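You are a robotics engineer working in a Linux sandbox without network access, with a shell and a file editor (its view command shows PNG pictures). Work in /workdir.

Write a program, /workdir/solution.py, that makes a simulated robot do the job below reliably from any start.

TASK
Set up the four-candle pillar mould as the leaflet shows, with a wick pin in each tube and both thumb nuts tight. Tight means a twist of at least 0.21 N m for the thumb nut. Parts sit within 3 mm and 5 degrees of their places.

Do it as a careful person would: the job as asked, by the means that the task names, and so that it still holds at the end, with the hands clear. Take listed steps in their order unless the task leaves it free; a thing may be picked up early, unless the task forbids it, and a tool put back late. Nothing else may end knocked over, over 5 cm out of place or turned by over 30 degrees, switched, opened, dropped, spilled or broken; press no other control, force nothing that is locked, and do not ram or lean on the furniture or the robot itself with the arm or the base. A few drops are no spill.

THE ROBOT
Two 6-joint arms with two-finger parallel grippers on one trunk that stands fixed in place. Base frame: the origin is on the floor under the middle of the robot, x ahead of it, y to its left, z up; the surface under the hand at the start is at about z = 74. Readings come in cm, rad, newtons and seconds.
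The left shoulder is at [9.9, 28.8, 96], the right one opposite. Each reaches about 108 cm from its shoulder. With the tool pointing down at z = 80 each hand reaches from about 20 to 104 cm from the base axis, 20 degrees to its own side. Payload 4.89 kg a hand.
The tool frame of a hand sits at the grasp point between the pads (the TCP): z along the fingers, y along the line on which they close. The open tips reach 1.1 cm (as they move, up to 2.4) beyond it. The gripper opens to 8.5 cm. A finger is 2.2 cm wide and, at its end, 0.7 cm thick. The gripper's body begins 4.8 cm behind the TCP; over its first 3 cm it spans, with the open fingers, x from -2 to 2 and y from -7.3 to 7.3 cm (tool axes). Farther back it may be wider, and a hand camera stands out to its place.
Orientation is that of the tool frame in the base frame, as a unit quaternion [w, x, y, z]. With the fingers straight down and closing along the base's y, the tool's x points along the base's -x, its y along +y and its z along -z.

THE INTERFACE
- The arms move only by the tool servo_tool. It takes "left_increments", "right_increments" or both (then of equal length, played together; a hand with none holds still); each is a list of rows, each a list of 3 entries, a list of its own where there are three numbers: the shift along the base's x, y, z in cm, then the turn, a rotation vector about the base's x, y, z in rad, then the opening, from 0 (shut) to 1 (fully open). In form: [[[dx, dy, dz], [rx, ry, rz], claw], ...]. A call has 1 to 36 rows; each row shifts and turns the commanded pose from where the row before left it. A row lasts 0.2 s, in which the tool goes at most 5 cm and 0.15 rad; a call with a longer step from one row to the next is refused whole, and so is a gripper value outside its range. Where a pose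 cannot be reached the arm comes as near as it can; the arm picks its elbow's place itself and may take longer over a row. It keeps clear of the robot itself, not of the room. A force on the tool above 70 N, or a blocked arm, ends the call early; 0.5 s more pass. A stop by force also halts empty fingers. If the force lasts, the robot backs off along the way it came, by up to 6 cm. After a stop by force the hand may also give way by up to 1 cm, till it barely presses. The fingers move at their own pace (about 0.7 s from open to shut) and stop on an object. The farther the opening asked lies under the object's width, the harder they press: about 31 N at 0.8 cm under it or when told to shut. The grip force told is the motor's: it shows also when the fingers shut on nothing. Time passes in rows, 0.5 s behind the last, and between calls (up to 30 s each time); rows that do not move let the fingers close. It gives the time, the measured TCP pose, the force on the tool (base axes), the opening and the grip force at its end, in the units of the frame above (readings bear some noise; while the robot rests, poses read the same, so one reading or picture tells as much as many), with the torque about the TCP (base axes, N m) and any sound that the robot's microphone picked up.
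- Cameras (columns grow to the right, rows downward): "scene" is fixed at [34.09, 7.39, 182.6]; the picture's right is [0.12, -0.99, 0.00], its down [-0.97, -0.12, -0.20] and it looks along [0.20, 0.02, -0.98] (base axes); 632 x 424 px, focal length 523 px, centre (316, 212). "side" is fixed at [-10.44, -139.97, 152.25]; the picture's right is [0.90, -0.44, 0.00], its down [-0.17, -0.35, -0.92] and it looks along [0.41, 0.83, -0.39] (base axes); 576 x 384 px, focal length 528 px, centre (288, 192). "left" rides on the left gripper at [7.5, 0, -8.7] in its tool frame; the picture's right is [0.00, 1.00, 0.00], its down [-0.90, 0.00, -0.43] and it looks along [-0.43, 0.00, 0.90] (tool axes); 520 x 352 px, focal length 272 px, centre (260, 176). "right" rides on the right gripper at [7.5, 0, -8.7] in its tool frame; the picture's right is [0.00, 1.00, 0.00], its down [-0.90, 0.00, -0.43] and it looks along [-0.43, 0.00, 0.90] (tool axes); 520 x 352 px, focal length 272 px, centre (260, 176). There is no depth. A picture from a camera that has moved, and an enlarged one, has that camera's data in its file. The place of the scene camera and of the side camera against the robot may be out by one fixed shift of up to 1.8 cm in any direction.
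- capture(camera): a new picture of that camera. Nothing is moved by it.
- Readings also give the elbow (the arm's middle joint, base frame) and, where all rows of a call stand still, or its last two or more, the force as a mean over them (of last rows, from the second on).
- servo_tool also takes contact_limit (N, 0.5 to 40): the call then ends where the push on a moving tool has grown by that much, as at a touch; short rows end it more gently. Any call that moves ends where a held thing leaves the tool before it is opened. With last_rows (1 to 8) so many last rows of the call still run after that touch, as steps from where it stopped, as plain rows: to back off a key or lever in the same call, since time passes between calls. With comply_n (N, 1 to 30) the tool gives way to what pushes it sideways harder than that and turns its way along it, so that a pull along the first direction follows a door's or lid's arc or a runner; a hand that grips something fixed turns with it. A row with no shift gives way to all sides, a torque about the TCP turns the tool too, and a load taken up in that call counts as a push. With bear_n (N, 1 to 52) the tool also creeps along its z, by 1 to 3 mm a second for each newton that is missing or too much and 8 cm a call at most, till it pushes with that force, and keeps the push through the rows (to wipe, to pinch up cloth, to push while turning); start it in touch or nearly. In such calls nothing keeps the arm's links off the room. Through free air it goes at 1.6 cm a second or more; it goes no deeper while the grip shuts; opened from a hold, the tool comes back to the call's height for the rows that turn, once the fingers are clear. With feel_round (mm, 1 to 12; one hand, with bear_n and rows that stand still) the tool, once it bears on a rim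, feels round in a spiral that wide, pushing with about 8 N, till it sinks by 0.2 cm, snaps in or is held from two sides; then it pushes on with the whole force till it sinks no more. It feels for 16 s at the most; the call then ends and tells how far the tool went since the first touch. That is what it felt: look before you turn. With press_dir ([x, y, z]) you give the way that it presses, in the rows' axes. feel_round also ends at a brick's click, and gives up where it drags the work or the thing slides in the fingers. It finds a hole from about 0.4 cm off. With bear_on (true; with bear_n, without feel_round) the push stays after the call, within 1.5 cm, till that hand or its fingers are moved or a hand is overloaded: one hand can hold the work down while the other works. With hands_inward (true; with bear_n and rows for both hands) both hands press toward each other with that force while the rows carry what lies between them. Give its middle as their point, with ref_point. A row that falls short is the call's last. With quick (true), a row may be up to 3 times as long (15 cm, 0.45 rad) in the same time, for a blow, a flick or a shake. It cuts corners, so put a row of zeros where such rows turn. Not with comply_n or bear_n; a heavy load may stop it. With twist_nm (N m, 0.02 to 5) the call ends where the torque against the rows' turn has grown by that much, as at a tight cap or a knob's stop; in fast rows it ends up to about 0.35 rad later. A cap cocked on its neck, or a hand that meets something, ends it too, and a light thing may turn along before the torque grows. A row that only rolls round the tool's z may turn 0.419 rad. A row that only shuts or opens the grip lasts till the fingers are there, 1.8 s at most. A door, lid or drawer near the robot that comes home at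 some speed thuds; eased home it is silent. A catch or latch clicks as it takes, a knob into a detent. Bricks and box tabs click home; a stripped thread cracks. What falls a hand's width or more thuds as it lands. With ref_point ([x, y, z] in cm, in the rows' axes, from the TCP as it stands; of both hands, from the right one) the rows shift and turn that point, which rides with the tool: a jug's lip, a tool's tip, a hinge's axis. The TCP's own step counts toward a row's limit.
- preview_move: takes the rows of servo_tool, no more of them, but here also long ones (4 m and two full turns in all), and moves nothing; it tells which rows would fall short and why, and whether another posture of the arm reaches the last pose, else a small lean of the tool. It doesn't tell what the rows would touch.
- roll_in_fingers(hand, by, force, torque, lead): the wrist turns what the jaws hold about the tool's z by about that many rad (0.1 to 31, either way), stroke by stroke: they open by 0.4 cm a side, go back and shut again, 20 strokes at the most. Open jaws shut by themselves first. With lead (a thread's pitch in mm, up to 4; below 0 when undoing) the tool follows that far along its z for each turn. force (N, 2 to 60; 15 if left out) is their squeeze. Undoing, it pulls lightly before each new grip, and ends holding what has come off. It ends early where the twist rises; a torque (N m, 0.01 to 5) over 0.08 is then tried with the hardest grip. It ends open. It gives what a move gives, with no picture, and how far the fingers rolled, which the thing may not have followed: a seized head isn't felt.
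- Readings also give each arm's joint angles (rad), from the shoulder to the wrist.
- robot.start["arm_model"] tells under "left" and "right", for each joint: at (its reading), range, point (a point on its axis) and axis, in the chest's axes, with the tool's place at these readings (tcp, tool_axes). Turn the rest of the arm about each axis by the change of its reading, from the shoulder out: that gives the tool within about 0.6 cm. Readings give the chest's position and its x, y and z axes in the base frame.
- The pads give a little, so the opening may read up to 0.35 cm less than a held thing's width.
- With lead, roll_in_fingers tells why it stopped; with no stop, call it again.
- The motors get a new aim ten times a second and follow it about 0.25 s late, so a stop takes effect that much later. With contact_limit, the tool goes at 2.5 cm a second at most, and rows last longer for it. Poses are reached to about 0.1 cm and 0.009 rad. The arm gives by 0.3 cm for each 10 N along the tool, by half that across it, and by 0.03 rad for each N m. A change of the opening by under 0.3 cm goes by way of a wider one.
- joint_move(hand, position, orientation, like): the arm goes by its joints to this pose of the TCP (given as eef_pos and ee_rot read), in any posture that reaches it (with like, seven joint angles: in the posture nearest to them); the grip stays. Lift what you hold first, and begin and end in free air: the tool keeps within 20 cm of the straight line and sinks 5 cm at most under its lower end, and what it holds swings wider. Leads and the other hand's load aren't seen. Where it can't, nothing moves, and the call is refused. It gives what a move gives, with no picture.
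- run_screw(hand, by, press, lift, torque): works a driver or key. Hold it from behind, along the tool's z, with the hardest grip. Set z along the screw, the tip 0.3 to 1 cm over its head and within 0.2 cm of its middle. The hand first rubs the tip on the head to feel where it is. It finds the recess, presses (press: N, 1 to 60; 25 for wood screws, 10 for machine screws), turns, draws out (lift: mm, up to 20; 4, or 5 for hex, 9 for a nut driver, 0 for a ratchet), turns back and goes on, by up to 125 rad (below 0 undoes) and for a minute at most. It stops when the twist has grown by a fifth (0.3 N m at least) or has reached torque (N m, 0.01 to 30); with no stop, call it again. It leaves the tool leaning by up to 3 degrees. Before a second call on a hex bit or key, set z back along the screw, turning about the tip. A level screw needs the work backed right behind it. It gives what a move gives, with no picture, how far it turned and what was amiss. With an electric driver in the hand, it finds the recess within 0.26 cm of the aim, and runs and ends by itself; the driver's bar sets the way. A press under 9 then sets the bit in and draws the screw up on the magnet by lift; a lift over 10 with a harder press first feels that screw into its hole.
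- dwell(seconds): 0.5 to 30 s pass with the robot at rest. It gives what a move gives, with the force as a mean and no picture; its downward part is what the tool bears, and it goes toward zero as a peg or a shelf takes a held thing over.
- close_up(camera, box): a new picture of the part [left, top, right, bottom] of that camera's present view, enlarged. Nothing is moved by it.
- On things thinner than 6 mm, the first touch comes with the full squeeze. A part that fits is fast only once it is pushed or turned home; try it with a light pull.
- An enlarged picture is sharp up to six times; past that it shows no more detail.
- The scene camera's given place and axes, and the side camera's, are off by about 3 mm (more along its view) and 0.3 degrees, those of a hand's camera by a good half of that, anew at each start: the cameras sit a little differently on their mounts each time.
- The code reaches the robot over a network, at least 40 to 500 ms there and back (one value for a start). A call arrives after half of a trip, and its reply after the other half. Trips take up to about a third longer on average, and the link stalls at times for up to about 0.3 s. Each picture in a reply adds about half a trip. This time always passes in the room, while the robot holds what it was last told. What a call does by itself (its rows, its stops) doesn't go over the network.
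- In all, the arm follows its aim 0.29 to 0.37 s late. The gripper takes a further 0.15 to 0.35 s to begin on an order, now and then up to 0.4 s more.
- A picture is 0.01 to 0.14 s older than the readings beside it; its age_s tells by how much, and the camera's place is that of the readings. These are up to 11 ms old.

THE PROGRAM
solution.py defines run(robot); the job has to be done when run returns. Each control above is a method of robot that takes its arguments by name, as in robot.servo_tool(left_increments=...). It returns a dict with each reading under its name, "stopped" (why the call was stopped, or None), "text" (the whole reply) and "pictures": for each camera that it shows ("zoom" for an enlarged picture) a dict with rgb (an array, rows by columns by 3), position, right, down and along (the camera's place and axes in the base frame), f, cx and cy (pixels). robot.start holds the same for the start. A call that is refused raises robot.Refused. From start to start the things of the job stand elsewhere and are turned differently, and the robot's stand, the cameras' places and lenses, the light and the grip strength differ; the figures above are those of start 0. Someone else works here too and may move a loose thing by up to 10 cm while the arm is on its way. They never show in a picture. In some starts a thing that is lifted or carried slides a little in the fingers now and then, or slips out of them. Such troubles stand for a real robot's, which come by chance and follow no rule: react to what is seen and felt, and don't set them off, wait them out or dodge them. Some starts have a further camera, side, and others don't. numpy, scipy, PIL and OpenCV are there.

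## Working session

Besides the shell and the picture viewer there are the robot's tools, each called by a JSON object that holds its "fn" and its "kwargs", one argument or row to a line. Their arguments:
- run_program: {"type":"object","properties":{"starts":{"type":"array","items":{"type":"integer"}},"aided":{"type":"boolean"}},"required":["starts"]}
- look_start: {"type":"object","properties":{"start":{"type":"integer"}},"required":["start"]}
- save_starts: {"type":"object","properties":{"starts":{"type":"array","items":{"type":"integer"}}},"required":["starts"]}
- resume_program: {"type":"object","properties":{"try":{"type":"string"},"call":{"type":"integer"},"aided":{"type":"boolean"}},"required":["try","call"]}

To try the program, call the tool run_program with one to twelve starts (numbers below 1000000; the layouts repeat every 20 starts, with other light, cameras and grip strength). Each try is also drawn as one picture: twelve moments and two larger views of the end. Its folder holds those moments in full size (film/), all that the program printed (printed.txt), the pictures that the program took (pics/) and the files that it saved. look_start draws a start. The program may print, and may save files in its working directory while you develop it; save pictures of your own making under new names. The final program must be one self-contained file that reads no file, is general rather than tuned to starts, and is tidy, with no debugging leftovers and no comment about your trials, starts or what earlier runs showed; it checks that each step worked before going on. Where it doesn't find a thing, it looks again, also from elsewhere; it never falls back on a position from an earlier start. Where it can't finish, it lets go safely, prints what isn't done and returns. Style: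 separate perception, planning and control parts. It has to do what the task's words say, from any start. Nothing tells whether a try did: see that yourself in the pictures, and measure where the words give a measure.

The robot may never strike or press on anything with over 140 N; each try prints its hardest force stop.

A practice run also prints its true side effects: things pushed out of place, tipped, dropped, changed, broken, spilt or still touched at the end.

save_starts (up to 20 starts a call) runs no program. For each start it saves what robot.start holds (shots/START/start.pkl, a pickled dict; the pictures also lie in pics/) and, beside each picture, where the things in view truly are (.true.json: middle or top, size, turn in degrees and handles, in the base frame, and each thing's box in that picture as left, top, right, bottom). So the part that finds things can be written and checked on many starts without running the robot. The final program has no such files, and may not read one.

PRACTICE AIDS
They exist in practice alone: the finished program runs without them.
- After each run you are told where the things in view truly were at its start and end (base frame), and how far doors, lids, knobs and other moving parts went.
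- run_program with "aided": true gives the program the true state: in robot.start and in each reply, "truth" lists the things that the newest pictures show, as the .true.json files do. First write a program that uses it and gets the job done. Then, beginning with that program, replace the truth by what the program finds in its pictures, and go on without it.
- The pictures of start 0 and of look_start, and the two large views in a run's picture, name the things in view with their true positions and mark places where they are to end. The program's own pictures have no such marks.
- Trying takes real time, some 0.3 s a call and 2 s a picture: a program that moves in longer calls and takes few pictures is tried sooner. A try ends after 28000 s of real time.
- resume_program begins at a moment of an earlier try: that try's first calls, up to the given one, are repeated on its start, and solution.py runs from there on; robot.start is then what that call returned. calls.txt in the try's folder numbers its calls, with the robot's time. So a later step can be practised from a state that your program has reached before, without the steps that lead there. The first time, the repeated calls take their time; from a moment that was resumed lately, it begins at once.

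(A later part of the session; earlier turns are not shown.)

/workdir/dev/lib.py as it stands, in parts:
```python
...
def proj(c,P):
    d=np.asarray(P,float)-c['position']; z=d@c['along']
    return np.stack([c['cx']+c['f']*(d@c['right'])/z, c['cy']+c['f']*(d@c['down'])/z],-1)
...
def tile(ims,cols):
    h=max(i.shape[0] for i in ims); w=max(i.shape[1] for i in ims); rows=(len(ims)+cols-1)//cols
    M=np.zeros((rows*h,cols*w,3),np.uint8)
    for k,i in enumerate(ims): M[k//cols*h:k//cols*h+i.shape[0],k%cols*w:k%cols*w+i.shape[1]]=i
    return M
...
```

```bash
mkdir -p /workdir/dev/src; cd /workdir/dev/src; cat > a_model.py <<'E'
"""Sets up the four-candle pillar mould in the order of its leaflet.

Wick pins, seals, tubes, pouring trough, spacer sleeves, thumb nuts. Lengths are in cm and
angles in rad, in the robot's base frame. The file has four parts: the shapes of the kit and
of the gripper, perception, planning, and control.
"""
from dataclasses import dataclass, field, replace
from functools import cached_property

import cv2
import numpy as np
from scipy import ndimage
from scipy.spatial.transform import Rotation

# =============================================================================================
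# Shapes
# =============================================================================================

TABLE = 74.0
UP = np.array([0.0, 0.0, 1.0])


@dataclass(frozen=True)
class Kind:
    """A round part, measured along its axis from its foot."""
    name: str
    count: int
    colour: str
    pieces: tuple       # frusta: lower radius, upper radius, lower height, upper height
    rings: tuple        # sharp circles seen from above: radius, height, +1 if brighter inside
    channel: int        # colour channel in which the rings stand out
    width: float        # where the fingers hold it
    tips: float         # height of the finger tips when they hold it

    @property
    def height(self):
        return self.pieces[-1][3]

    @property
    def radius(self):
        return self.pieces[0][0]


PIN = Kind("wick pin", 4, "bright", ((1.1, 1.1, 0, 0.8), (0.15, 0.15, 0.8, 13.2)),
           ((1.1, 0.8, 1),), 0, 0.3, 10.4)
SEAL = Kind("seal", 4, "red", ((2.2, 2.2, 0, 0.8), (1.68, 1.68, 0.8, 1.6), (1.68, 1.46, 1.6, 2.0)),
            ((1.46, 2.0, 1), (0.91, 2.0, -1)), 0, 3.35, 0.95)
TUBE = Kind("tube", 4, "blue", ((2.0, 2.0, 0, 9.0),),
            ((1.99, 9.0, 1), (1.70, 9.0, -1)), 2, 4.0, 6.6)
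SPACER = Kind("spacer sleeve", 2, "dark", ((0.95, 0.95, 0, 2.0),),
              ((0.95, 2.0, -1), (0.44, 1.9, -1)), 1, 1.9, 0.6)
NUT = Kind("thumb nut", 2, "yellow", ((1.5, 1.5, 0, 1.6),),
           ((1.43, 1.6, 1), (0.43, 1.6, -1)), 0, 3.0, 0.3)
KINDS = (PIN, SEAL, TUBE, SPACER, NUT)

BASE_SIZE = (29.6, 8.6)
BASE_TOP = TABLE + 1.6
SOCKETS = (-8.1, -2.7, 2.7, 8.1)
SOCKET_RADIUS = 1.15
STUDS = (-12.8, 12.8)
STUD_RADIUS = 0.4
STUD_TOP = TABLE + 15.05

TROUGH_SIZE = (28.6, 5.4)
TROUGH_FLOOR = 0.9
TROUGH_HEIGHT = 2.2
TROUGH_WALLS = 21.8
TROUGH_HOLE = 1.6
EAR_HOLE = 0.46

CAMERA_AT = np.array([7.52, 0.03, -8.73])
CAMERA_AXES = np.array([[0.0, 1.0, 0.0], [-0.9027, 0.0, -0.4302], [-0.4302, 0.0, 0.9027]]).T
FULL_GAP = 8.5


def tip_reach(gap):
    """How far the finger tips stand beyond the TCP at this opening."""
    return float(np.interp(gap, (0, 2.1, 3.4, 4.7, 6.0, 7.3, 8.5),
                           (2.4, 2.39, 2.3, 2.14, 1.88, 1.53, 1.08)))


def finger_boxes(gap):
    """Both fingers with their links, as boxes (low corner, high corner) in the tool frame."""
    tip, pad = tip_reach(gap), gap / 2
    link = max(6.7, pad + 3.05)
    one = np.array([[[-1.1, pad, tip - 3.8], [1.1, pad + 0.72, tip]],
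                    [[-1.1, pad, tip - 4.0], [1.1, pad + 1.3, tip - 0.55]],
                    [[-1.95, pad - 0.3, tip - 5.6], [1.95, pad + 1.8, tip - 3.8]],
                    [[-1.5, pad - 0.6, tip - 5.6], [1.5, pad + 3.5, tip - 4.2]],
                    [[-1.95, pad / 2, tip - 7.2], [1.95, (pad + 3.5 + link) / 2, tip - 5.6]],
                    [[-1.95, 1.0, -9.0], [1.95, link, tip - 7.2]]])
    return np.concatenate([one, np.sort(one * [1, -1, 1], axis=1)])


def gripper_boxes(gap):
    """The fingers, the body, the wrist, the camera and the box that lies opposite to it."""
    rest = [[[-2.0, -4.3, -10.5], [2.0, 4.3, -4.8]],
            [[-4.5, -4.5, -30.0], [4.5, 4.5, -10.3]],
            [[-5.6, -1.6, -12.6], [-3.0, 1.6, -8.6]],
            [[3.5, -1.4, -13.0], [10.0, 1.4, -8.6]]]
    return np.concatenate([finger_boxes(gap), rest])


def unit(v):
    return v / np.linalg.norm(v, axis=-1, keepdims=True)


def heading(angle):
    return np.array([np.cos(angle), np.sin(angle), 0.0])


def flat_distance(a, b):
    return float(np.hypot(a[0] - b[0], a[1] - b[1]))


def spokes(axis, count):
    """Unit vectors all round an axis."""
    first = unit(np.cross(axis, [0.6, 0.8, 0.0] if abs(axis[2]) > 0.7 else UP))
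    angles = np.linspace(0, 2 * np.pi, count, endpoint=False)[:, None]
    return np.cos(angles) * first + np.sin(angles) * np.cross(axis, first)


@dataclass
class Part:
    """A round part somewhere: the middle of its foot and the direction of its axis."""
    kind: Kind
    foot: np.ndarray
    axis: np.ndarray = field(default_factory=UP.copy)
    score: float = 0.0

    @property
    def upright(self):
        return self.axis[2] > 0.9

    @property
    def middle(self):
        return self.at(self.kind.height / 2)

    def at(self, height):
        return self.foot + height * self.axis

    def hulls(self, count=24):
        """The corner points of each convex piece."""
        around = spokes(self.axis, count)
        return [np.vstack([self.at(z0) + r0 * around, self.at(z1) + r1 * around])
                for r0, r1, z0, z1 in self.kind.pieces]

    def surface(self):
        around = spokes(self.axis, 12)
        return np.vstack([self.at(z0 + t * (z1 - z0)) + (r0 + t * (r1 - r0)) * around
                          for r0, r1, z0, z1 in self.kind.pieces
                          for t in np.linspace(0, 1, int((z1 - z0) / 0.7) + 2)])


@dataclass
class Plate:
    """A long flat thing (base or trough): the middle of its underside and its axes."""
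    foot: np.ndarray
    axes: np.ndarray
    score: float = 0.0

    @classmethod
    def level(cls, x, y, angle, z=TABLE, score=0.0):
        return cls(np.array([x, y, z]), Rotation.from_rotvec(angle * UP).as_matrix(), score)

    @property
    def angle(self):
        return float(np.arctan2(self.axes[1, 0], self.axes[0, 0]))

    def world(self, local):
        return self.foot + np.asarray(local, float) @ self.axes.T

    def local(self, world):
        return (np.asarray(world, float) - self.foot) @ self.axes

    def spot(self, along, z):
        """The point at height z over the long middle line."""
        return self.world([along, 0.0, z - self.foot[2]])

    def corners(self, length, width, height):
        return self.world([[x * length / 2, y * width / 2, z]
                           for x in (-1, 1) for y in (-1, 1) for z in (0, height)])

    def grid(self, length, width, height, step=0.7):
        x, y = np.meshgrid(np.linspace(-length / 2, length / 2, int(length / step) + 2),
                           np.linspace(-width / 2, width / 2, int(width / step) + 2))
        return self.world(np.c_[x.ravel(), y.ravel(), np.full(x.size, height)])


def stud_hulls(base):
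    around = STUD_RADIUS * spokes(UP, 12)
    return [np.vstack([base.spot(s, BASE_TOP) + around, base.spot(s, STUD_TOP) + around])
            for s in STUDS]

E
cat > b_percept.py <<'E'

# =============================================================================================
# Perception
# =============================================================================================

TABLE_COLOUR = np.array([79.0, 100.0, 87.0])


def ramp(x, low, high):
    return np.clip((x - low) / (high - low), 0, 1)


class View:
    """A picture of a hand camera, with the camera's place corrected by its mounting error."""

    def __init__(self, picture, gap, mount=np.zeros(6)):
        self.rgb = np.asarray(picture["rgb"], np.float32)
        self.gap = gap
        self.focal = float(picture["f"])
        self.centre = np.array([picture["cx"], picture["cy"]], float)
        self.told_position = np.array(picture["position"], float)
        self.told_axes = Rotation.from_matrix(
            np.array([picture[k] for k in ("right", "down", "along")], float).T).as_matrix()
        self.tool_axes = self.told_axes @ CAMERA_AXES.T
        self.tool_position = self.told_position - self.tool_axes @ CAMERA_AT
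        self.remount(mount)

    def remount(self, mount):
        self.position = self.told_position + self.told_axes @ mount[:3]
        self.axes = self.told_axes @ Rotation.from_rotvec(mount[3:]).as_matrix()

    def depth(self, points):
        return (np.asarray(points) - self.position) @ self.axes[:, 2]

    def project(self, points):
        local = (np.asarray(points) - self.position) @ self.axes
        return self.centre + self.focal * local[..., :2] / np.maximum(local[..., 2:], 0.3)

    def on_level(self, pixels, z):
        """Where the rays through these pixels meet the height z."""
        rays = (np.asarray(pixels) - self.centre) / self.focal @ self.axes[:, :2].T + self.axes[:, 2]
        return self.position + rays * (z - self.position[2]) / np.minimum(rays[..., 2:], -0.02)

    def sample(self, image, pixels, outside=0.0):
        return ndimage.map_coordinates(image, [pixels[..., 1] - 0.5, pixels[..., 0] - 0.5],
                                       order=1, cval=outside)

    def draw(self, hulls, grow=0, origin=(0, 0), shape=None):
        """A mask of these convex bodies, in the whole picture or in a window of it."""
        mask = np.zeros(shape or self.rgb.shape[:2], np.uint8)
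        for hull in hulls:
            if self.depth(hull).max() > 1:
                pixels = np.clip(self.project(hull) - origin - 0.5, -2000, 2000)
                cv2.fillConvexPoly(mask, cv2.convexHull(np.int32(pixels * 16)), 1, shift=4)
        return grown(mask, grow)

    @cached_property
    def open_view(self):
        """1 where the hand's own fingers don't stand in the way."""
        pick = np.array([[i, j, k] for i in (0, 1) for j in (0, 1) for k in (0, 1)])
        hulls = [self.tool_position + box[pick, [0, 1, 2]] @ self.tool_axes.T
                 for box in finger_boxes(self.gap)]
        return 1 - self.draw(hulls, grow=int(self.focal / 70)).astype(np.float32)

    def sees(self, points):
        return self.sample(self.open_view, self.project(points)) > 0.9

    @cached_property
    def colours(self):
        """How much each pixel has of each colour, after a white balance on the green table."""
        smooth = cv2.GaussianBlur(self.rgb, (0, 0), 0.6)
        r, g, b = smooth.transpose(2, 0, 1)
        table = (g > 1.1 * r) & (g < 1.6 * r) & (g > 1.03 * b) & (g < 1.35 * b) & (g > 35)
        if table.mean() > 0.03:
            smooth = smooth * np.float32(TABLE_COLOUR / np.median(smooth[table], axis=0))
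        r, g, b = smooth.transpose(2, 0, 1)
        total = r + g + b + 15
        red = ramp((r - g) / total, 0.1, 0.25) * ramp((g - b) / total, 0.17, 0.11)
        yellow = ramp((np.minimum(r, g) - b) / total, 0.06, 0.15)
        blue = ramp((b - r) / total, 0.09, 0.17)
        plain = ramp((r - g) / total, 0.1, 0.05) * (1 - yellow) * (1 - blue)
        green = ramp((g - (r + b) / 2) / total, 0.012, 0.042)
        return {"red": red, "yellow": yellow, "blue": blue, "green": plain * green,
                "bright": plain * ramp(r, 90, 125) * (1 - green ** 2),
                "dark": plain * (1 - green) * ramp(g, 100, 80)}

    def level_map(self, image, z, centre, half, step):
        """The image as it lies at height z, on a square grid (rows along x) about centre."""
        ticks = np.arange(-half, half + step / 2, step)
        x, y = np.meshgrid(centre[0] + ticks, centre[1] + ticks, indexing="ij")
        pixels = self.project(np.stack([x, y, np.full_like(x, z)], axis=-1))
        return self.sample(image, pixels).astype(np.float32)


def grown(mask, pixels):
    if pixels < 1:
        return mask
    return cv2.dilate(mask, cv2.getStructuringElement(cv2.MORPH_ELLIPSE, (2 * pixels + 1,) * 2))


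# ---- fitting a model's edges to a picture ---------------------------------------------------

@dataclass
class Edges:
    """Points on edges, each with a tangent and a direction in which the picture gets darker."""
    points: np.ndarray
    tangents: np.ndarray
    darker: np.ndarray

    @classmethod
    def ring(cls, centre, axis, radius, sign, count=48):
        around = spokes(axis, count)
        return cls(centre + radius * around, np.cross(axis, around), sign * around)

    @classmethod
    def line(cls, start, end, darker, count):
        points = np.linspace(start, end, count)
        return cls(points, np.tile(unit(end - start), (count, 1)), np.tile(darker, (count, 1)))

    @classmethod
    def join(cls, many):
        return cls(*(np.vstack([getattr(e, name) for e in many])
                     for name in ("points", "tangents", "darker")))


def find_edges(view, image, edges, reach, least, usable=None):
    """The sharpest step in the image near each model point: pixels, normals and validity."""
    pixels = view.project(edges.points)
    along = unit(view.project(edges.points + 0.01 * edges.tangents) - pixels)
    normals = along[:, ::-1] * [1, -1]
    side = ((view.project(edges.points + 0.01 * edges.darker) - pixels) * normals).sum(1)
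    normals = normals * np.where(side < 0, -1, 1)[:, None]
    step = 0.25
    offsets = np.arange(-reach - 2, reach + 2.01, step)
    profiles = view.sample(image, pixels[:, None] + offsets[:, None] * normals[:, None], np.nan)
    fall = -ndimage.gaussian_filter1d(profiles, 0.7 / step, axis=1, order=1, mode="nearest") / step
    fall = np.nan_to_num(fall)
    inner = np.abs(offsets) <= reach
    peak = np.argmax(np.where(inner, fall, -np.inf), axis=1)
    before, top, after = (fall[np.arange(len(peak)), peak + k] for k in (-1, 0, 1))
    shift = np.clip(0.5 * (before - after) / np.minimum(before - 2 * top + after, -1e-6), -1, 1)
    found = pixels + (offsets[peak] + step * shift)[:, None] * normals
    visible = view.sample(view.open_view if usable is None else usable, pixels) > 0.9
    return found, normals, visible & (top > least) & (top >= before) & (top >= after), visible


def solve(residuals, start, spread, centre=None, scale=0.4, rounds=6):
    """Robust least squares in pixels; spread is how far each unknown may be from centre."""
    x = np.array(start, float)
    centre = x.copy() if centre is None else centre
    spread = np.asarray(spread, float)
    for _ in range(rounds):
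        r = residuals(x)
        jacobian = np.stack([(residuals(x + h) - r) / h.sum()
                             for h in np.diag(np.minimum(spread * 0.01, 1e-3))], axis=1)
        weighted = jacobian.T / (scale ** 2 + r ** 2)
        x -= np.linalg.solve(weighted @ jacobian + np.diag(spread ** -2.0),
                             weighted @ r + (x - centre) / spread ** 2)
    return x


def fit_edges(view, image, model, start, spread, reaches, least=2.5, usable=None):
    """Moves model(x) onto the image's edges. Gives x, and the share of edge points that agree."""
    x = start = np.array(start, float)
    for reach in reaches:
        found, normals, good, visible = find_edges(view, image, model(x), reach, least, usable)
        if good.sum() < 8:
            return x, 0.0

        def residuals(y):
            return ((view.project(model(y).points) - found) * normals).sum(1)[good]

        x = solve(residuals, x, spread, start, scale=max(0.4, reach / 5))
    tolerance = 0.5 + view.focal / 1400
    return x, float((np.abs(residuals(x)) < tolerance).sum() / max(visible.sum(), len(good) / 4))


# ---- the round parts ------------------------------------------------------------------------

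def ring_edges(part):
    return Edges.join([Edges.ring(part.at(height), part.axis, radius, sign)
                       for radius, height, sign in part.kind.rings])


def coloured_hulls(part):
    """The pieces of a part that show its colour: of a pin, that is the top of its foot."""
    if part.kind is PIN:
        return [part.at(0.8) + PIN.radius * spokes(part.axis, 24)]
    return part.hulls()


def match_outline(view, colour, usable, part, reach):
    """Slides a part's outline over a colour map. Gives it at its best place, with a score."""
    hulls = coloured_hulls(part)
    pixels = view.project(np.vstack(hulls))
    if view.depth(part.foot) < 4 or np.ptp(pixels, axis=0).max() > 400:
        return replace(part, score=0.0)
    rim = int(np.clip(0.25 * view.focal / view.depth(part.foot), 2, 5))
    low = np.floor(pixels.min(0)).astype(int) - rim - 2
    size = np.ceil(pixels.max(0)).astype(int) + rim + 3 - low
    inside = view.draw(hulls, origin=low, shape=(size[1], size[0]))
    around = (grown(inside, rim) - inside).astype(np.float32)
    inside = inside.astype(np.float32)

    def window(image):
        shift = np.float32([[1, 0, reach - low[0]], [0, 1, reach - low[1]]])
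        return cv2.warpAffine(image, shift, tuple(int(s) + 2 * reach for s in size),
                              flags=cv2.INTER_NEAREST)

    def share(template, least):
        seen = cv2.matchTemplate(window(usable), template, cv2.TM_CCORR)
        hit = cv2.matchTemplate(window(colour * usable), template, cv2.TM_CCORR)
        return hit / np.maximum(seen, least * template.sum() + 1e-6)

    scores = share(inside, 0.85) - share(around, 0.3)
    row, column = np.unravel_index(np.argmax(scores), scores.shape)
    anchor = np.vstack(hulls).mean(0)
    moved = view.on_level(view.project(anchor) + [column - reach, row - reach], anchor[2])
    return replace(part, foot=part.foot + moved - anchor, score=float(scores[row, column]))


def table_around(view, part, usable):
    """The share of green table in a band round the part."""
    inside = view.draw(part.hulls())
    gap = int(np.clip(0.2 * view.focal / view.depth(part.foot), 2, 5))
    band = (grown(inside, 2 * gap) - grown(inside, gap)) * usable
    return float((band * view.colours["green"]).sum() / max(band.sum(), 1))


def standing_parts(view, kind, usable):
    """The parts of one kind that stand upright on the table in this view."""
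    colour = view.colours[kind.colour].copy()
    blobs, _ = ndimage.label(grown(np.uint8(colour * usable > 0.5), 1))
    model = Part(kind, np.zeros(3))
    rise = np.vstack(coloured_hulls(model))[:, 2].mean()
    found = []
    for index, box in enumerate(ndimage.find_objects(blobs), 1):
        for _ in range(3):
            rows, columns = np.nonzero((blobs[box] == index) & (colour[box] > 0.5))
            if len(rows) < 12:
                break
            pixels = np.c_[columns + box[1].start, rows + box[0].start] + 0.5
            foot = view.on_level(pixels.mean(0), TABLE + rise) - rise * UP
            disc = np.pi * (kind.radius * view.focal / view.depth(foot)) ** 2
            if not (0.25 * disc < len(rows) < (2.5 if kind.height < 3 or kind is PIN else 15) * disc
                    and view.depth(foot) < 75):
                break
            part = Part(kind, foot)
            for reach in (int(np.ptp(pixels, axis=0).max() / 2) + 2, 4, 2):
                part = match_outline(view, colour, usable, part, reach)
            if part.score < 0.45:
                break
            if table_around(view, part, usable) > 0.4:
                found.append(part)
            colour[view.draw(coloured_hulls(part), grow=2) > 0] = 0
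    return found


def refine_standing(view, part, reach=0.3):
    """Centres an upright part by its rings; the score becomes the share of edges that agree."""
    pixels = reach * view.focal / view.depth(part.at(part.kind.rings[0][1]))
    shift, score = fit_edges(view, view.rgb[..., part.kind.channel],
                             lambda x: ring_edges(replace(part, foot=part.foot + [*x, 0])),
                             [0, 0], [1, 1], (max(pixels, 2), 2, 1.5), least=1.5)
    return replace(part, foot=part.foot + [*shift, 0], score=score)


# ---- the base and the trough ----------------------------------------------------------------

def outline_edges(plate, length, width, z, long_from=0.0):
    """The sides of a bright rectangle with rounded corners; the long ones from long_from out."""
    x, y = length / 2, width / 2
    lines = []
    for s in (-1, 1):
        lines.append(((s * x, 1 - y), (s * x, y - 1), (s, 0, 0), 16))
        lines += [((t * long_from, s * y), (t * (x - 1), s * y), (0, s, 0),
                   int(2 * (x - long_from)) + 1) for t in (-1, 1)]
    return Edges.join([Edges.line(plate.world([*a, z]), plate.world([*b, z]), plate.axes @ out, n)
                       for a, b, out, n in lines])


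def base_edges(base):
    return outline_edges(base, *BASE_SIZE, BASE_TOP - TABLE)


def trough_edges(trough):
    up = trough.axes[:, 2]
    holes = [(s, TROUGH_HOLE, TROUGH_FLOOR - 0.05) for s in SOCKETS]
    holes += [(s, EAR_HOLE, TROUGH_FLOOR) for s in STUDS]
    rings = [Edges.ring(trough.world([s, 0, z]), up, r, -1, int(16 + 10 * r)) for s, r, z in holes]
    ears = outline_edges(trough, *TROUGH_SIZE, TROUGH_FLOOR, TROUGH_WALLS / 2 + 0.8)
    return Edges.join(rings + [ears])


def search_plate(view, size, holes, z, dark_holes):
    """The best place for a bright rectangle with a row of round holes, at height z."""
    step = 0.4
    centre = view.on_level(view.centre, z)
    half = min(1.1 * (view.position[2] - z), 60) // step * step
    bright = view.level_map(view.colours["bright"] * view.open_view, z, centre, half, step)
    seen = view.level_map(view.open_view, z, centre, half, step)
    evidence = 2 * bright - seen
    x, y = np.meshgrid(*[np.arange(-42, 43) * step] * 2, indexing="ij")
    best = Plate.level(0, 0, 0, score=-1.0)
    for angle in np.radians(np.arange(0, 180, 3)):
        along, across = x * np.cos(angle) + y * np.sin(angle), y * np.cos(angle) - x * np.sin(angle)
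        beyond = np.maximum(np.abs(along) - size[0] / 2, np.abs(across) - size[1] / 2)
        hole = np.min([np.hypot(along - s, across) for s in SOCKETS], axis=0) < holes
        face, band = (beyond < -0.2) & ~hole, (beyond > 0.3) & (beyond < 1.3)
        kernel = face / face.sum() - band / band.sum()
        kernel = (kernel + face / face.sum() - hole / hole.sum()) / 4 if dark_holes else kernel / 2
        scores = cv2.filter2D(evidence, -1, np.float32(kernel), borderType=cv2.BORDER_CONSTANT)
        i, j = np.unravel_index(np.argmax(scores), scores.shape)
        if scores[i, j] > best.score:
            best = Plate.level(centre[0] - half + i * step, centre[1] - half + j * step, angle,
                               score=float(scores[i, j]))
    return best


def refine_plate(view, plate, edges, reach, usable=None, spread=(2, 2, 0.2)):
    """Fits a level plate's place and turn; the score becomes the share of edges that agree."""
    pixels = reach * view.focal / max(view.depth(plate.foot), 15)
    reaches = [r for r in (pixels, pixels / 2) if r > 2.5] + [2.5, 1.5]
    x, score = fit_edges(view, view.rgb.min(axis=2), lambda x: edges(Plate.level(*x, plate.foot[2])),
                         [*plate.foot[:2], plate.angle], spread, reaches, least=6, usable=usable)
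    return Plate.level(*x, plate.foot[2], score)


def find_base(view):
    guess = search_plate(view, BASE_SIZE, SOCKET_RADIUS + 0.3, BASE_TOP, False)
    return refine_plate(view, guess, base_edges, 1.0)


def find_trough(view):
    guess = search_plate(view, TROUGH_SIZE, TROUGH_HOLE - 0.2, TABLE + TROUGH_FLOOR, True)
    return refine_plate(view, guess, trough_edges, 0.7)


def calibrate(views, base):
    """The mounting errors of the hand cameras and the base's place, from views of the base.

    views maps each hand to its views. The last unknown of each camera is the number of pixels
    by which its blur widens bright things.
    """
    hands = list(views)
    start = np.r_[base.foot[:2], base.angle, np.zeros(7 * len(hands))]
    spread = np.r_[2, 2, 0.2, np.tile([0.1, 0.1, 0.1, 0.002, 0.002, 0.002, 0.03], len(hands))]

    def posed(x):
        edges = base_edges(Plate.level(*x[:3]))
        for hand, own in zip(hands, x[3:].reshape(-1, 7)):
            for view in views[hand]:
                view.remount(own[:6])
                yield view, edges, own[6]

    x = start
    for reach in (7, 4, 2, 1.5):
        seen = [find_edges(view, view.rgb.min(axis=2), edges, reach, 6) for view, edges, _ in posed(x)]

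        def residuals(y):
            return np.concatenate([((view.project(edges.points) - found) * normals).sum(1)[good] + blur
                                   for (view, edges, blur), (found, normals, good, _)
                                   in zip(posed(y), seen)])

        x = solve(residuals, x, spread, start, scale=max(0.3, reach / 5), rounds=4)
    error = float(np.median(np.abs(residuals(x))))
    return dict(zip(hands, x[3:].reshape(-1, 7)[:, :6])), Plate.level(*x[:3]), error

E
cd ..; cat > load.py <<'E'
import glob,pickle,json,time
from PIL import Image
exec(''.join(open(f).read() for f in sorted(glob.glob('/workdir/dev/src/[a-e]_*.py'))))
from lib import tile
np.set_printoptions(suppress=True,linewidth=200,precision=3)
NAME={PIN:'wick pin',SEAL:'mould seal',TUBE:'mould tube',SPACER:'spacer sleeve',NUT:'thumb nut'}
def dots(im,v,P,col=(0,255,255),k=1):
    for q in v.project(P)*k: cv2.circle(im,(int(q[0]),int(q[1])),0,col,1)
E
cat > t1.py <<'E'
from load import *
ims=[]
for s in range(20):
    d=pickle.load(open(f'../shots/{s}/start.pkl','rb')); T=json.load(open(f'../shots/{s}/pics/000_scene.true.json'))['things']
    for h in ('right','left'):
        v=View(d['pictures'][h],8.5); t=time.time()
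        out=[]
        if h=='right':
            b=find_base(v); tr=find_trough(v); tt=[x for x in T if 'trough' in x['name']][0]
            out.append(f'base {b.foot[:2].round(1)} {b.angle:.3f} {b.score:.2f} tr {(tr.foot[:2]-tt["centre"][:2]).round(1)} {(np.degrees(tr.angle)-tt["yaw"]+90)%180-90:.1f} {tr.score:.2f}\n     ')
        for k in KINDS:
            for p in standing_parts(v,k,v.open_view):
                e=min(flat_distance(p.foot,x['centre']) for x in T if x['name']==NAME[k]); q=refine_standing(v,p)
                out.append(f'{k.name[:2] if k is not PIN else "p"}{p.score:.1f}/{q.score:.1f}'+(f'!{p.foot[:2].round()}' if e>0.9 and k is not NUT else ''))
        print(s,h[0],*out,f'{time.time()-t:.1f}s')
        if s in (1,4) and h=='right':
            c=v.colours; im=np.dstack([c['red']+c['yellow']+c['bright']+.5*c['dark'],c['yellow']+c['bright']+.3*c['green'],c['blue']+c['bright']+.5*c['dark']])*(0.4+0.6*v.open_view[...,None])
            ims+=[np.uint8(np.clip(im,0,1)*255),np.uint8(v.rgb*(0.6+0.4*v.open_view[...,None])+60*(1-v.open_view[...,None]))]
Image.fromarray(tile(ims,2)).save('m.png')
E
python3 t1.py
```

```text
0 r base [63.  4.] 1.573 0.98 tr [0.  0.1] -0.0 0.95
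      p0.6/1.0 p0.5/1.0 p0.6/1.0 p0.5/0.3![70. 28.] p0.5/0.0![ 91. -58.] se0.9/0.9 se0.6/0.6 se0.9/0.8 tu0.8/1.0 tu0.7/0.9 tu0.5/0.9 tu0.8/0.9 sp0.6/0.7 sp0.6/0.6 th0.8/1.0 th0.8/0.9 2.1s
0 l p0.8/0.8 p0.9/0.9 p0.8/1.0 se0.9/0.7 se0.9/0.8 se0.9/0.9 0.5s
1 r base [67.8 -1. ] 1.569 0.73 tr [-0.1  0.2] -0.3 0.69
      se0.8/0.7 tu0.5/0.9 tu0.8/0.9 tu0.8/0.8 tu0.6/0.8 sp0.8/0.6 th0.8/0.8 1.9s
1 l p0.7/1.0 p0.9/1.0 p0.8/0.8 p0.9/1.0 se0.9/0.6 se0.9/0.7 se0.9/0.7 tu0.5/0.0![85. -3.] 0.5s
2 r base [ 68.1 -10.8] 1.569 0.97 tr [-0.   0.2] -0.4 0.70
      p0.5/1.0 p0.6/0.8 p0.5/0.4![ 78. -25.] p0.5/0.3![78. 15.] se0.9/1.0 se0.5/0.2![88. 22.] tu0.8/0.9 tu0.7/0.9 tu0.9/0.7 sp0.6/0.8 sp0.6/0.7 th0.8/1.0 th0.8/1.0 1.8s
2 l p0.5/1.0 p0.9/0.9 p0.9/1.0 se0.9/0.8 se0.9/0.9 0.2s
3 r base [67.7 -6. ] 1.571 0.89 tr [-0.5  0. ] -0.4 0.73
      p0.7/1.0 p0.6/1.0 p0.8/1.0 p0.5/0.3![ 77. -22.] se0.9/0.9 se0.8/0.8 tu0.9/0.9 tu0.7/1.0 tu0.8/1.0 tu0.8/0.6 sp0.7/0.3 sp0.6/0.6 th0.9/0.8 th0.8/1.0 2.4s
3 l p0.8/1.0 p0.8/0.9 p0.9/1.0 p0.9/1.0 se0.9/0.8 se0.9/0.8 se0.9/0.9 se0.9/0.9 0.6s
4 r base [73.  -5.9] 1.571 0.97 tr [0.  0.2] -0.0 0.73
      p0.7/0.9 p0.7/0.9 p0.7/1.0 p0.5/0.5![ 91. -22.] se0.9/1.0 se0.8/1.0 tu0.9/1.0 tu0.9/0.7 sp0.7/0.7 sp0.8/0.6 th0.8/1.0 th0.8/1.0 2.0s
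4 l p0.9/0.9 p0.9/1.0 p0.9/1.0 p0.9/1.0 p0.5/0.4![80. -4.] se0.9/0.6 se0.9/0.8 se0.9/0.6 se0.9/0.7 sp0.6/0.6 0.8s
5 r base [73.2  3.9] 1.570 0.97 tr [ 0.2 -0.2] -0.1 0.67
      p0.7/1.0 p0.7/1.0 p0.5/1.0 p0.6/0.8 p0.5/0.4![85. 28.] se0.9/0.7 se0.9/0.8 tu0.8/0.9 tu0.8/0.9 tu0.8/0.9 tu0.9/0.7 sp0.6/0.6 sp0.6/0.6 th0.8/1.0 2.2s
5 l p0.9/1.0 p0.9/1.0 p0.8/1.0 p0.9/1.0 p0.6/0.6![88. 17.] se0.9/0.9 se0.7/0.8 se0.8/0.9 se0.8/1.0 tu0.6/0.4![61.  1.] 0.7s
6 r base [67.8 -6. ] 1.576 0.96 tr [-13.6   3.2] -21.6 0.12
      tu0.9/0.9 tu0.7/0.9 tu0.9/1.0 sp0.8/0.6 th0.9/1.0 th0.8/1.0 1.7s
6 l p0.9/1.0 p0.9/1.0 p0.9/1.0 p0.9/1.0 se0.9/0.8 se0.9/0.9 se0.9/0.9 se0.9/0.9 sp0.6/0.7 0.7s
7 r base [68.4 -5.9] 1.579 0.69 tr [0.5 0.3] 0.6 0.47
      p0.7/0.9 se0.9/0.9 se0.9/0.7 se0.9/0.7 tu0.7/1.0 tu0.9/1.0 tu0.5/0.1![ 72. -39.] tu0.6/0.5 sp0.8/0.4 sp0.6/0.6 th0.8/0.7 2.1s
7 l p0.9/1.0 p0.9/1.0 p0.9/1.0 p0.9/1.0 p0.5/0.4![79. -4.] se0.9/0.8 se0.9/0.9 se0.9/0.8 se0.9/0.9 th0.8/1.0 0.8s
8 r base [ 73.2 -16. ] 1.572 0.91 tr [0. 0.] -0.4 0.68
      p0.7/1.0 p0.7/1.0 p0.7/1.0 se0.9/0.5 se0.9/0.7 tu0.7/0.9 tu0.5/0.2![ 69. -39.] sp0.6/0.5 sp0.5/0.5 th0.9/0.8 th0.9/0.7 2.3s
8 l p0.9/1.0 p0.8/1.0 p0.9/1.0 p0.9/1.0 se0.9/0.9 se0.9/0.9 se0.9/0.9 th0.8/0.9 0.5s
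9 r base [67.9  3.8] 1.577 0.89 tr [-0.4 -0.2] 0.3 0.59
      p0.8/1.0 p0.8/0.9 p0.7/1.0 p0.5/0.4![79. 30.] p0.5/0.4![77. 28.] p0.5/0.4![ 78. -10.] se0.9/0.6 se0.9/0.7 tu0.7/0.8 tu0.8/0.9 tu0.9/0.5 tu0.5/0.7 sp0.7/0.6 sp0.6/0.6 th0.8/0.9 th0.8/1.0 2.4s
9 l p0.8/1.0 p0.9/1.0 p0.8/1.0 p0.8/1.0 se0.9/0.7 se0.9/0.9 se0.9/0.7 0.5s
10 r base [63.   3.9] 1.570 0.95 tr [-0.1 -0.1] -0.5 0.82
      p0.7/0.9 p0.6/1.0 p0.6/0.4![69. -6.] se0.5/0.5![69. 26.] se0.8/0.9 tu0.7/0.9 tu0.5/0.9 tu0.8/1.0 tu0.8/0.7 sp0.8/0.6 sp0.8/0.7 th0.8/1.0 th0.8/1.0 1.9s
10 l p0.8/1.0 p0.9/1.0 p0.8/0.8 p0.5/0.0![102.  67.] se0.9/0.6 se0.9/0.7 se0.9/0.7 0.4s
11 r base [ 72.8 -11. ] 1.573 0.97 tr [-0.2  0.1] 0.4 0.92
      p0.6/1.0 p0.5/0.8 p0.6/1.0 p0.5/0.3![ 82. -22.] se0.9/0.8 se0.6/0.9 tu0.9/1.0 tu0.8/1.0 tu0.9/1.0 sp0.7/0.6 sp0.5/0.7 th0.9/0.9 th0.8/1.0 2.1s
11 l p0.9/1.0 p0.9/1.0 p0.8/1.0 p0.9/0.9 p0.5/0.4![ 83. -13.] se0.9/0.8 se0.9/0.8 se0.9/0.9 0.6s
12 r base [72.8 -5.9] 1.570 0.88 tr [-16.1  -1.4] -3.8 0.12
      p0.5/1.0 se0.9/0.9 tu0.7/0.9 tu0.8/0.9 tu0.8/0.9 tu0.9/0.8 sp0.6/0.6 sp0.7/0.6 th0.8/1.0 th0.9/0.9 1.9s
12 l p0.9/1.0 p0.9/1.0 p0.9/1.0 p0.9/1.0 se0.9/0.9 se0.9/0.7 se0.9/0.7 se0.9/0.8 sp0.6/0.5 sp0.6/0.7 0.7s
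13 r base [ 68. -11.] 1.569 0.97 tr [-0.1 -0. ] -0.3 0.96
      p0.7/0.9 p0.5/1.0 p0.5/0.5![ 98. -73.] se0.9/0.8 se0.6/0.7 tu0.5/0.9 tu0.7/1.0 tu0.9/1.0 tu0.6/1.0 sp0.7/0.7 sp0.7/0.7 th0.8/0.9 th0.8/1.0 2.2s
13 l p0.8/1.0 p0.6/0.9 p0.6/0.6![72.  2.] se0.9/0.9 0.3s
14 r base [62.8 -0.9] 1.569 0.51 tr [-0.   0.1] -0.0 0.55
      p0.7/1.0 p0.6/0.9 p0.6/1.0 p0.5/0.3![70. 23.] se0.9/0.5 se0.9/0.6 se0.9/0.5 tu0.7/0.8 tu0.7/0.5 tu0.7/0.6 tu0.8/0.5 sp0.7/0.6 sp0.5/0.5 th0.8/0.6 th0.7/0.4 2.3s
14 l p0.8/1.0 p0.9/1.0 p0.8/0.8 p0.9/1.0 se0.9/0.6 se0.9/0.7 se0.9/0.6 se0.8/0.7 sp0.7/0.6 0.6s
15 r base [73.  -6.1] 1.572 0.98 tr [-11.1  -8. ] -10.5 0.17
      p0.6/1.0 p0.5/0.4![ 85. -16.] se0.9/0.9 se0.9/1.0 se0.9/0.8 tu0.6/0.9 tu0.9/0.9 tu0.8/1.0 tu0.5/0.9 sp0.7/0.5 sp0.7/0.7 th0.8/1.0 th0.5/0.4 2.0s
15 l p0.8/1.0 p0.7/1.0 p0.9/1.0 p0.9/1.0 p0.5/0.5![82. 14.] se0.9/0.9 se0.9/1.0 se0.9/0.9 0.6s
16 r base [68.3 -5.8] 1.571 0.88 tr [-14.2 -12. ] 1.9 0.11
      p0.7/1.0 p0.6/1.0 p0.5/0.4![ 82. -24.] se0.9/0.9 se0.9/1.0 tu0.9/0.9 th0.6/0.9 th0.8/0.9 1.5s
16 l p0.9/1.0 p0.8/1.0 p0.9/1.0 p0.9/0.9 se0.9/0.9 se0.9/0.7 se0.9/0.9 se0.9/0.8 0.5s
17 r base [67.7 -0.9] 1.572 0.85 tr [-34.9  -9.9] 4.1 0.07
      p0.6/0.9 p0.7/1.0 p0.6/0.5![ 78. -11.] p0.5/0.4![ 76. -12.] p0.7/0.7![77. 15.] se0.9/0.9 tu0.7/0.9 tu0.8/1.0 tu0.9/1.0 tu0.7/0.0![ 86. -16.] sp0.7/0.7 sp0.6/0.7 th0.8/1.0 1.8s
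17 l p0.8/0.9 p0.9/1.0 p0.9/0.9 p0.9/0.9 se0.9/0.8 se0.9/0.6 se0.8/0.9 sp0.7/0.7 sp0.5/0.4 th0.9/1.0 0.8s
18 r base [67.9 -1. ] 1.570 0.97 tr [-17.5 -20.7] 4.0 0.13
      p0.6/1.0 p0.5/1.0 p0.5/0.5![ 81. -18.] p0.5/0.6![85.  7.] p0.6/0.5![82.  7.] se0.7/0.8 se0.9/0.9 tu0.7/0.9 tu0.9/1.0 tu0.9/0.8 sp0.5/0.8 sp0.8/0.6 th0.8/1.0 th0.8/1.0 2.2s
18 l p0.9/1.0 p0.8/1.0 p0.9/1.0 p0.5/0.0![110.  62.] se0.9/0.7 se0.9/0.9 se0.9/0.8 0.4s
19 r base [67.9 -6.1] 1.565 0.88 tr [-13.9   1.2] 13.9 0.19
      p0.6/0.9![83.  6.] se0.9/0.7 se0.6/0.7 tu0.9/0.9 tu0.7/1.0 tu0.8/0.9 tu0.8/0.9 sp0.8/0.5 sp0.7/0.8 th0.8/1.0 th0.8/1.0 1.7s
19 l p0.8/0.9 p0.9/1.0 p0.9/1.0 p0.9/1.0 se0.9/0.7 se0.9/0.9 se0.6/0.9 0.5s
```

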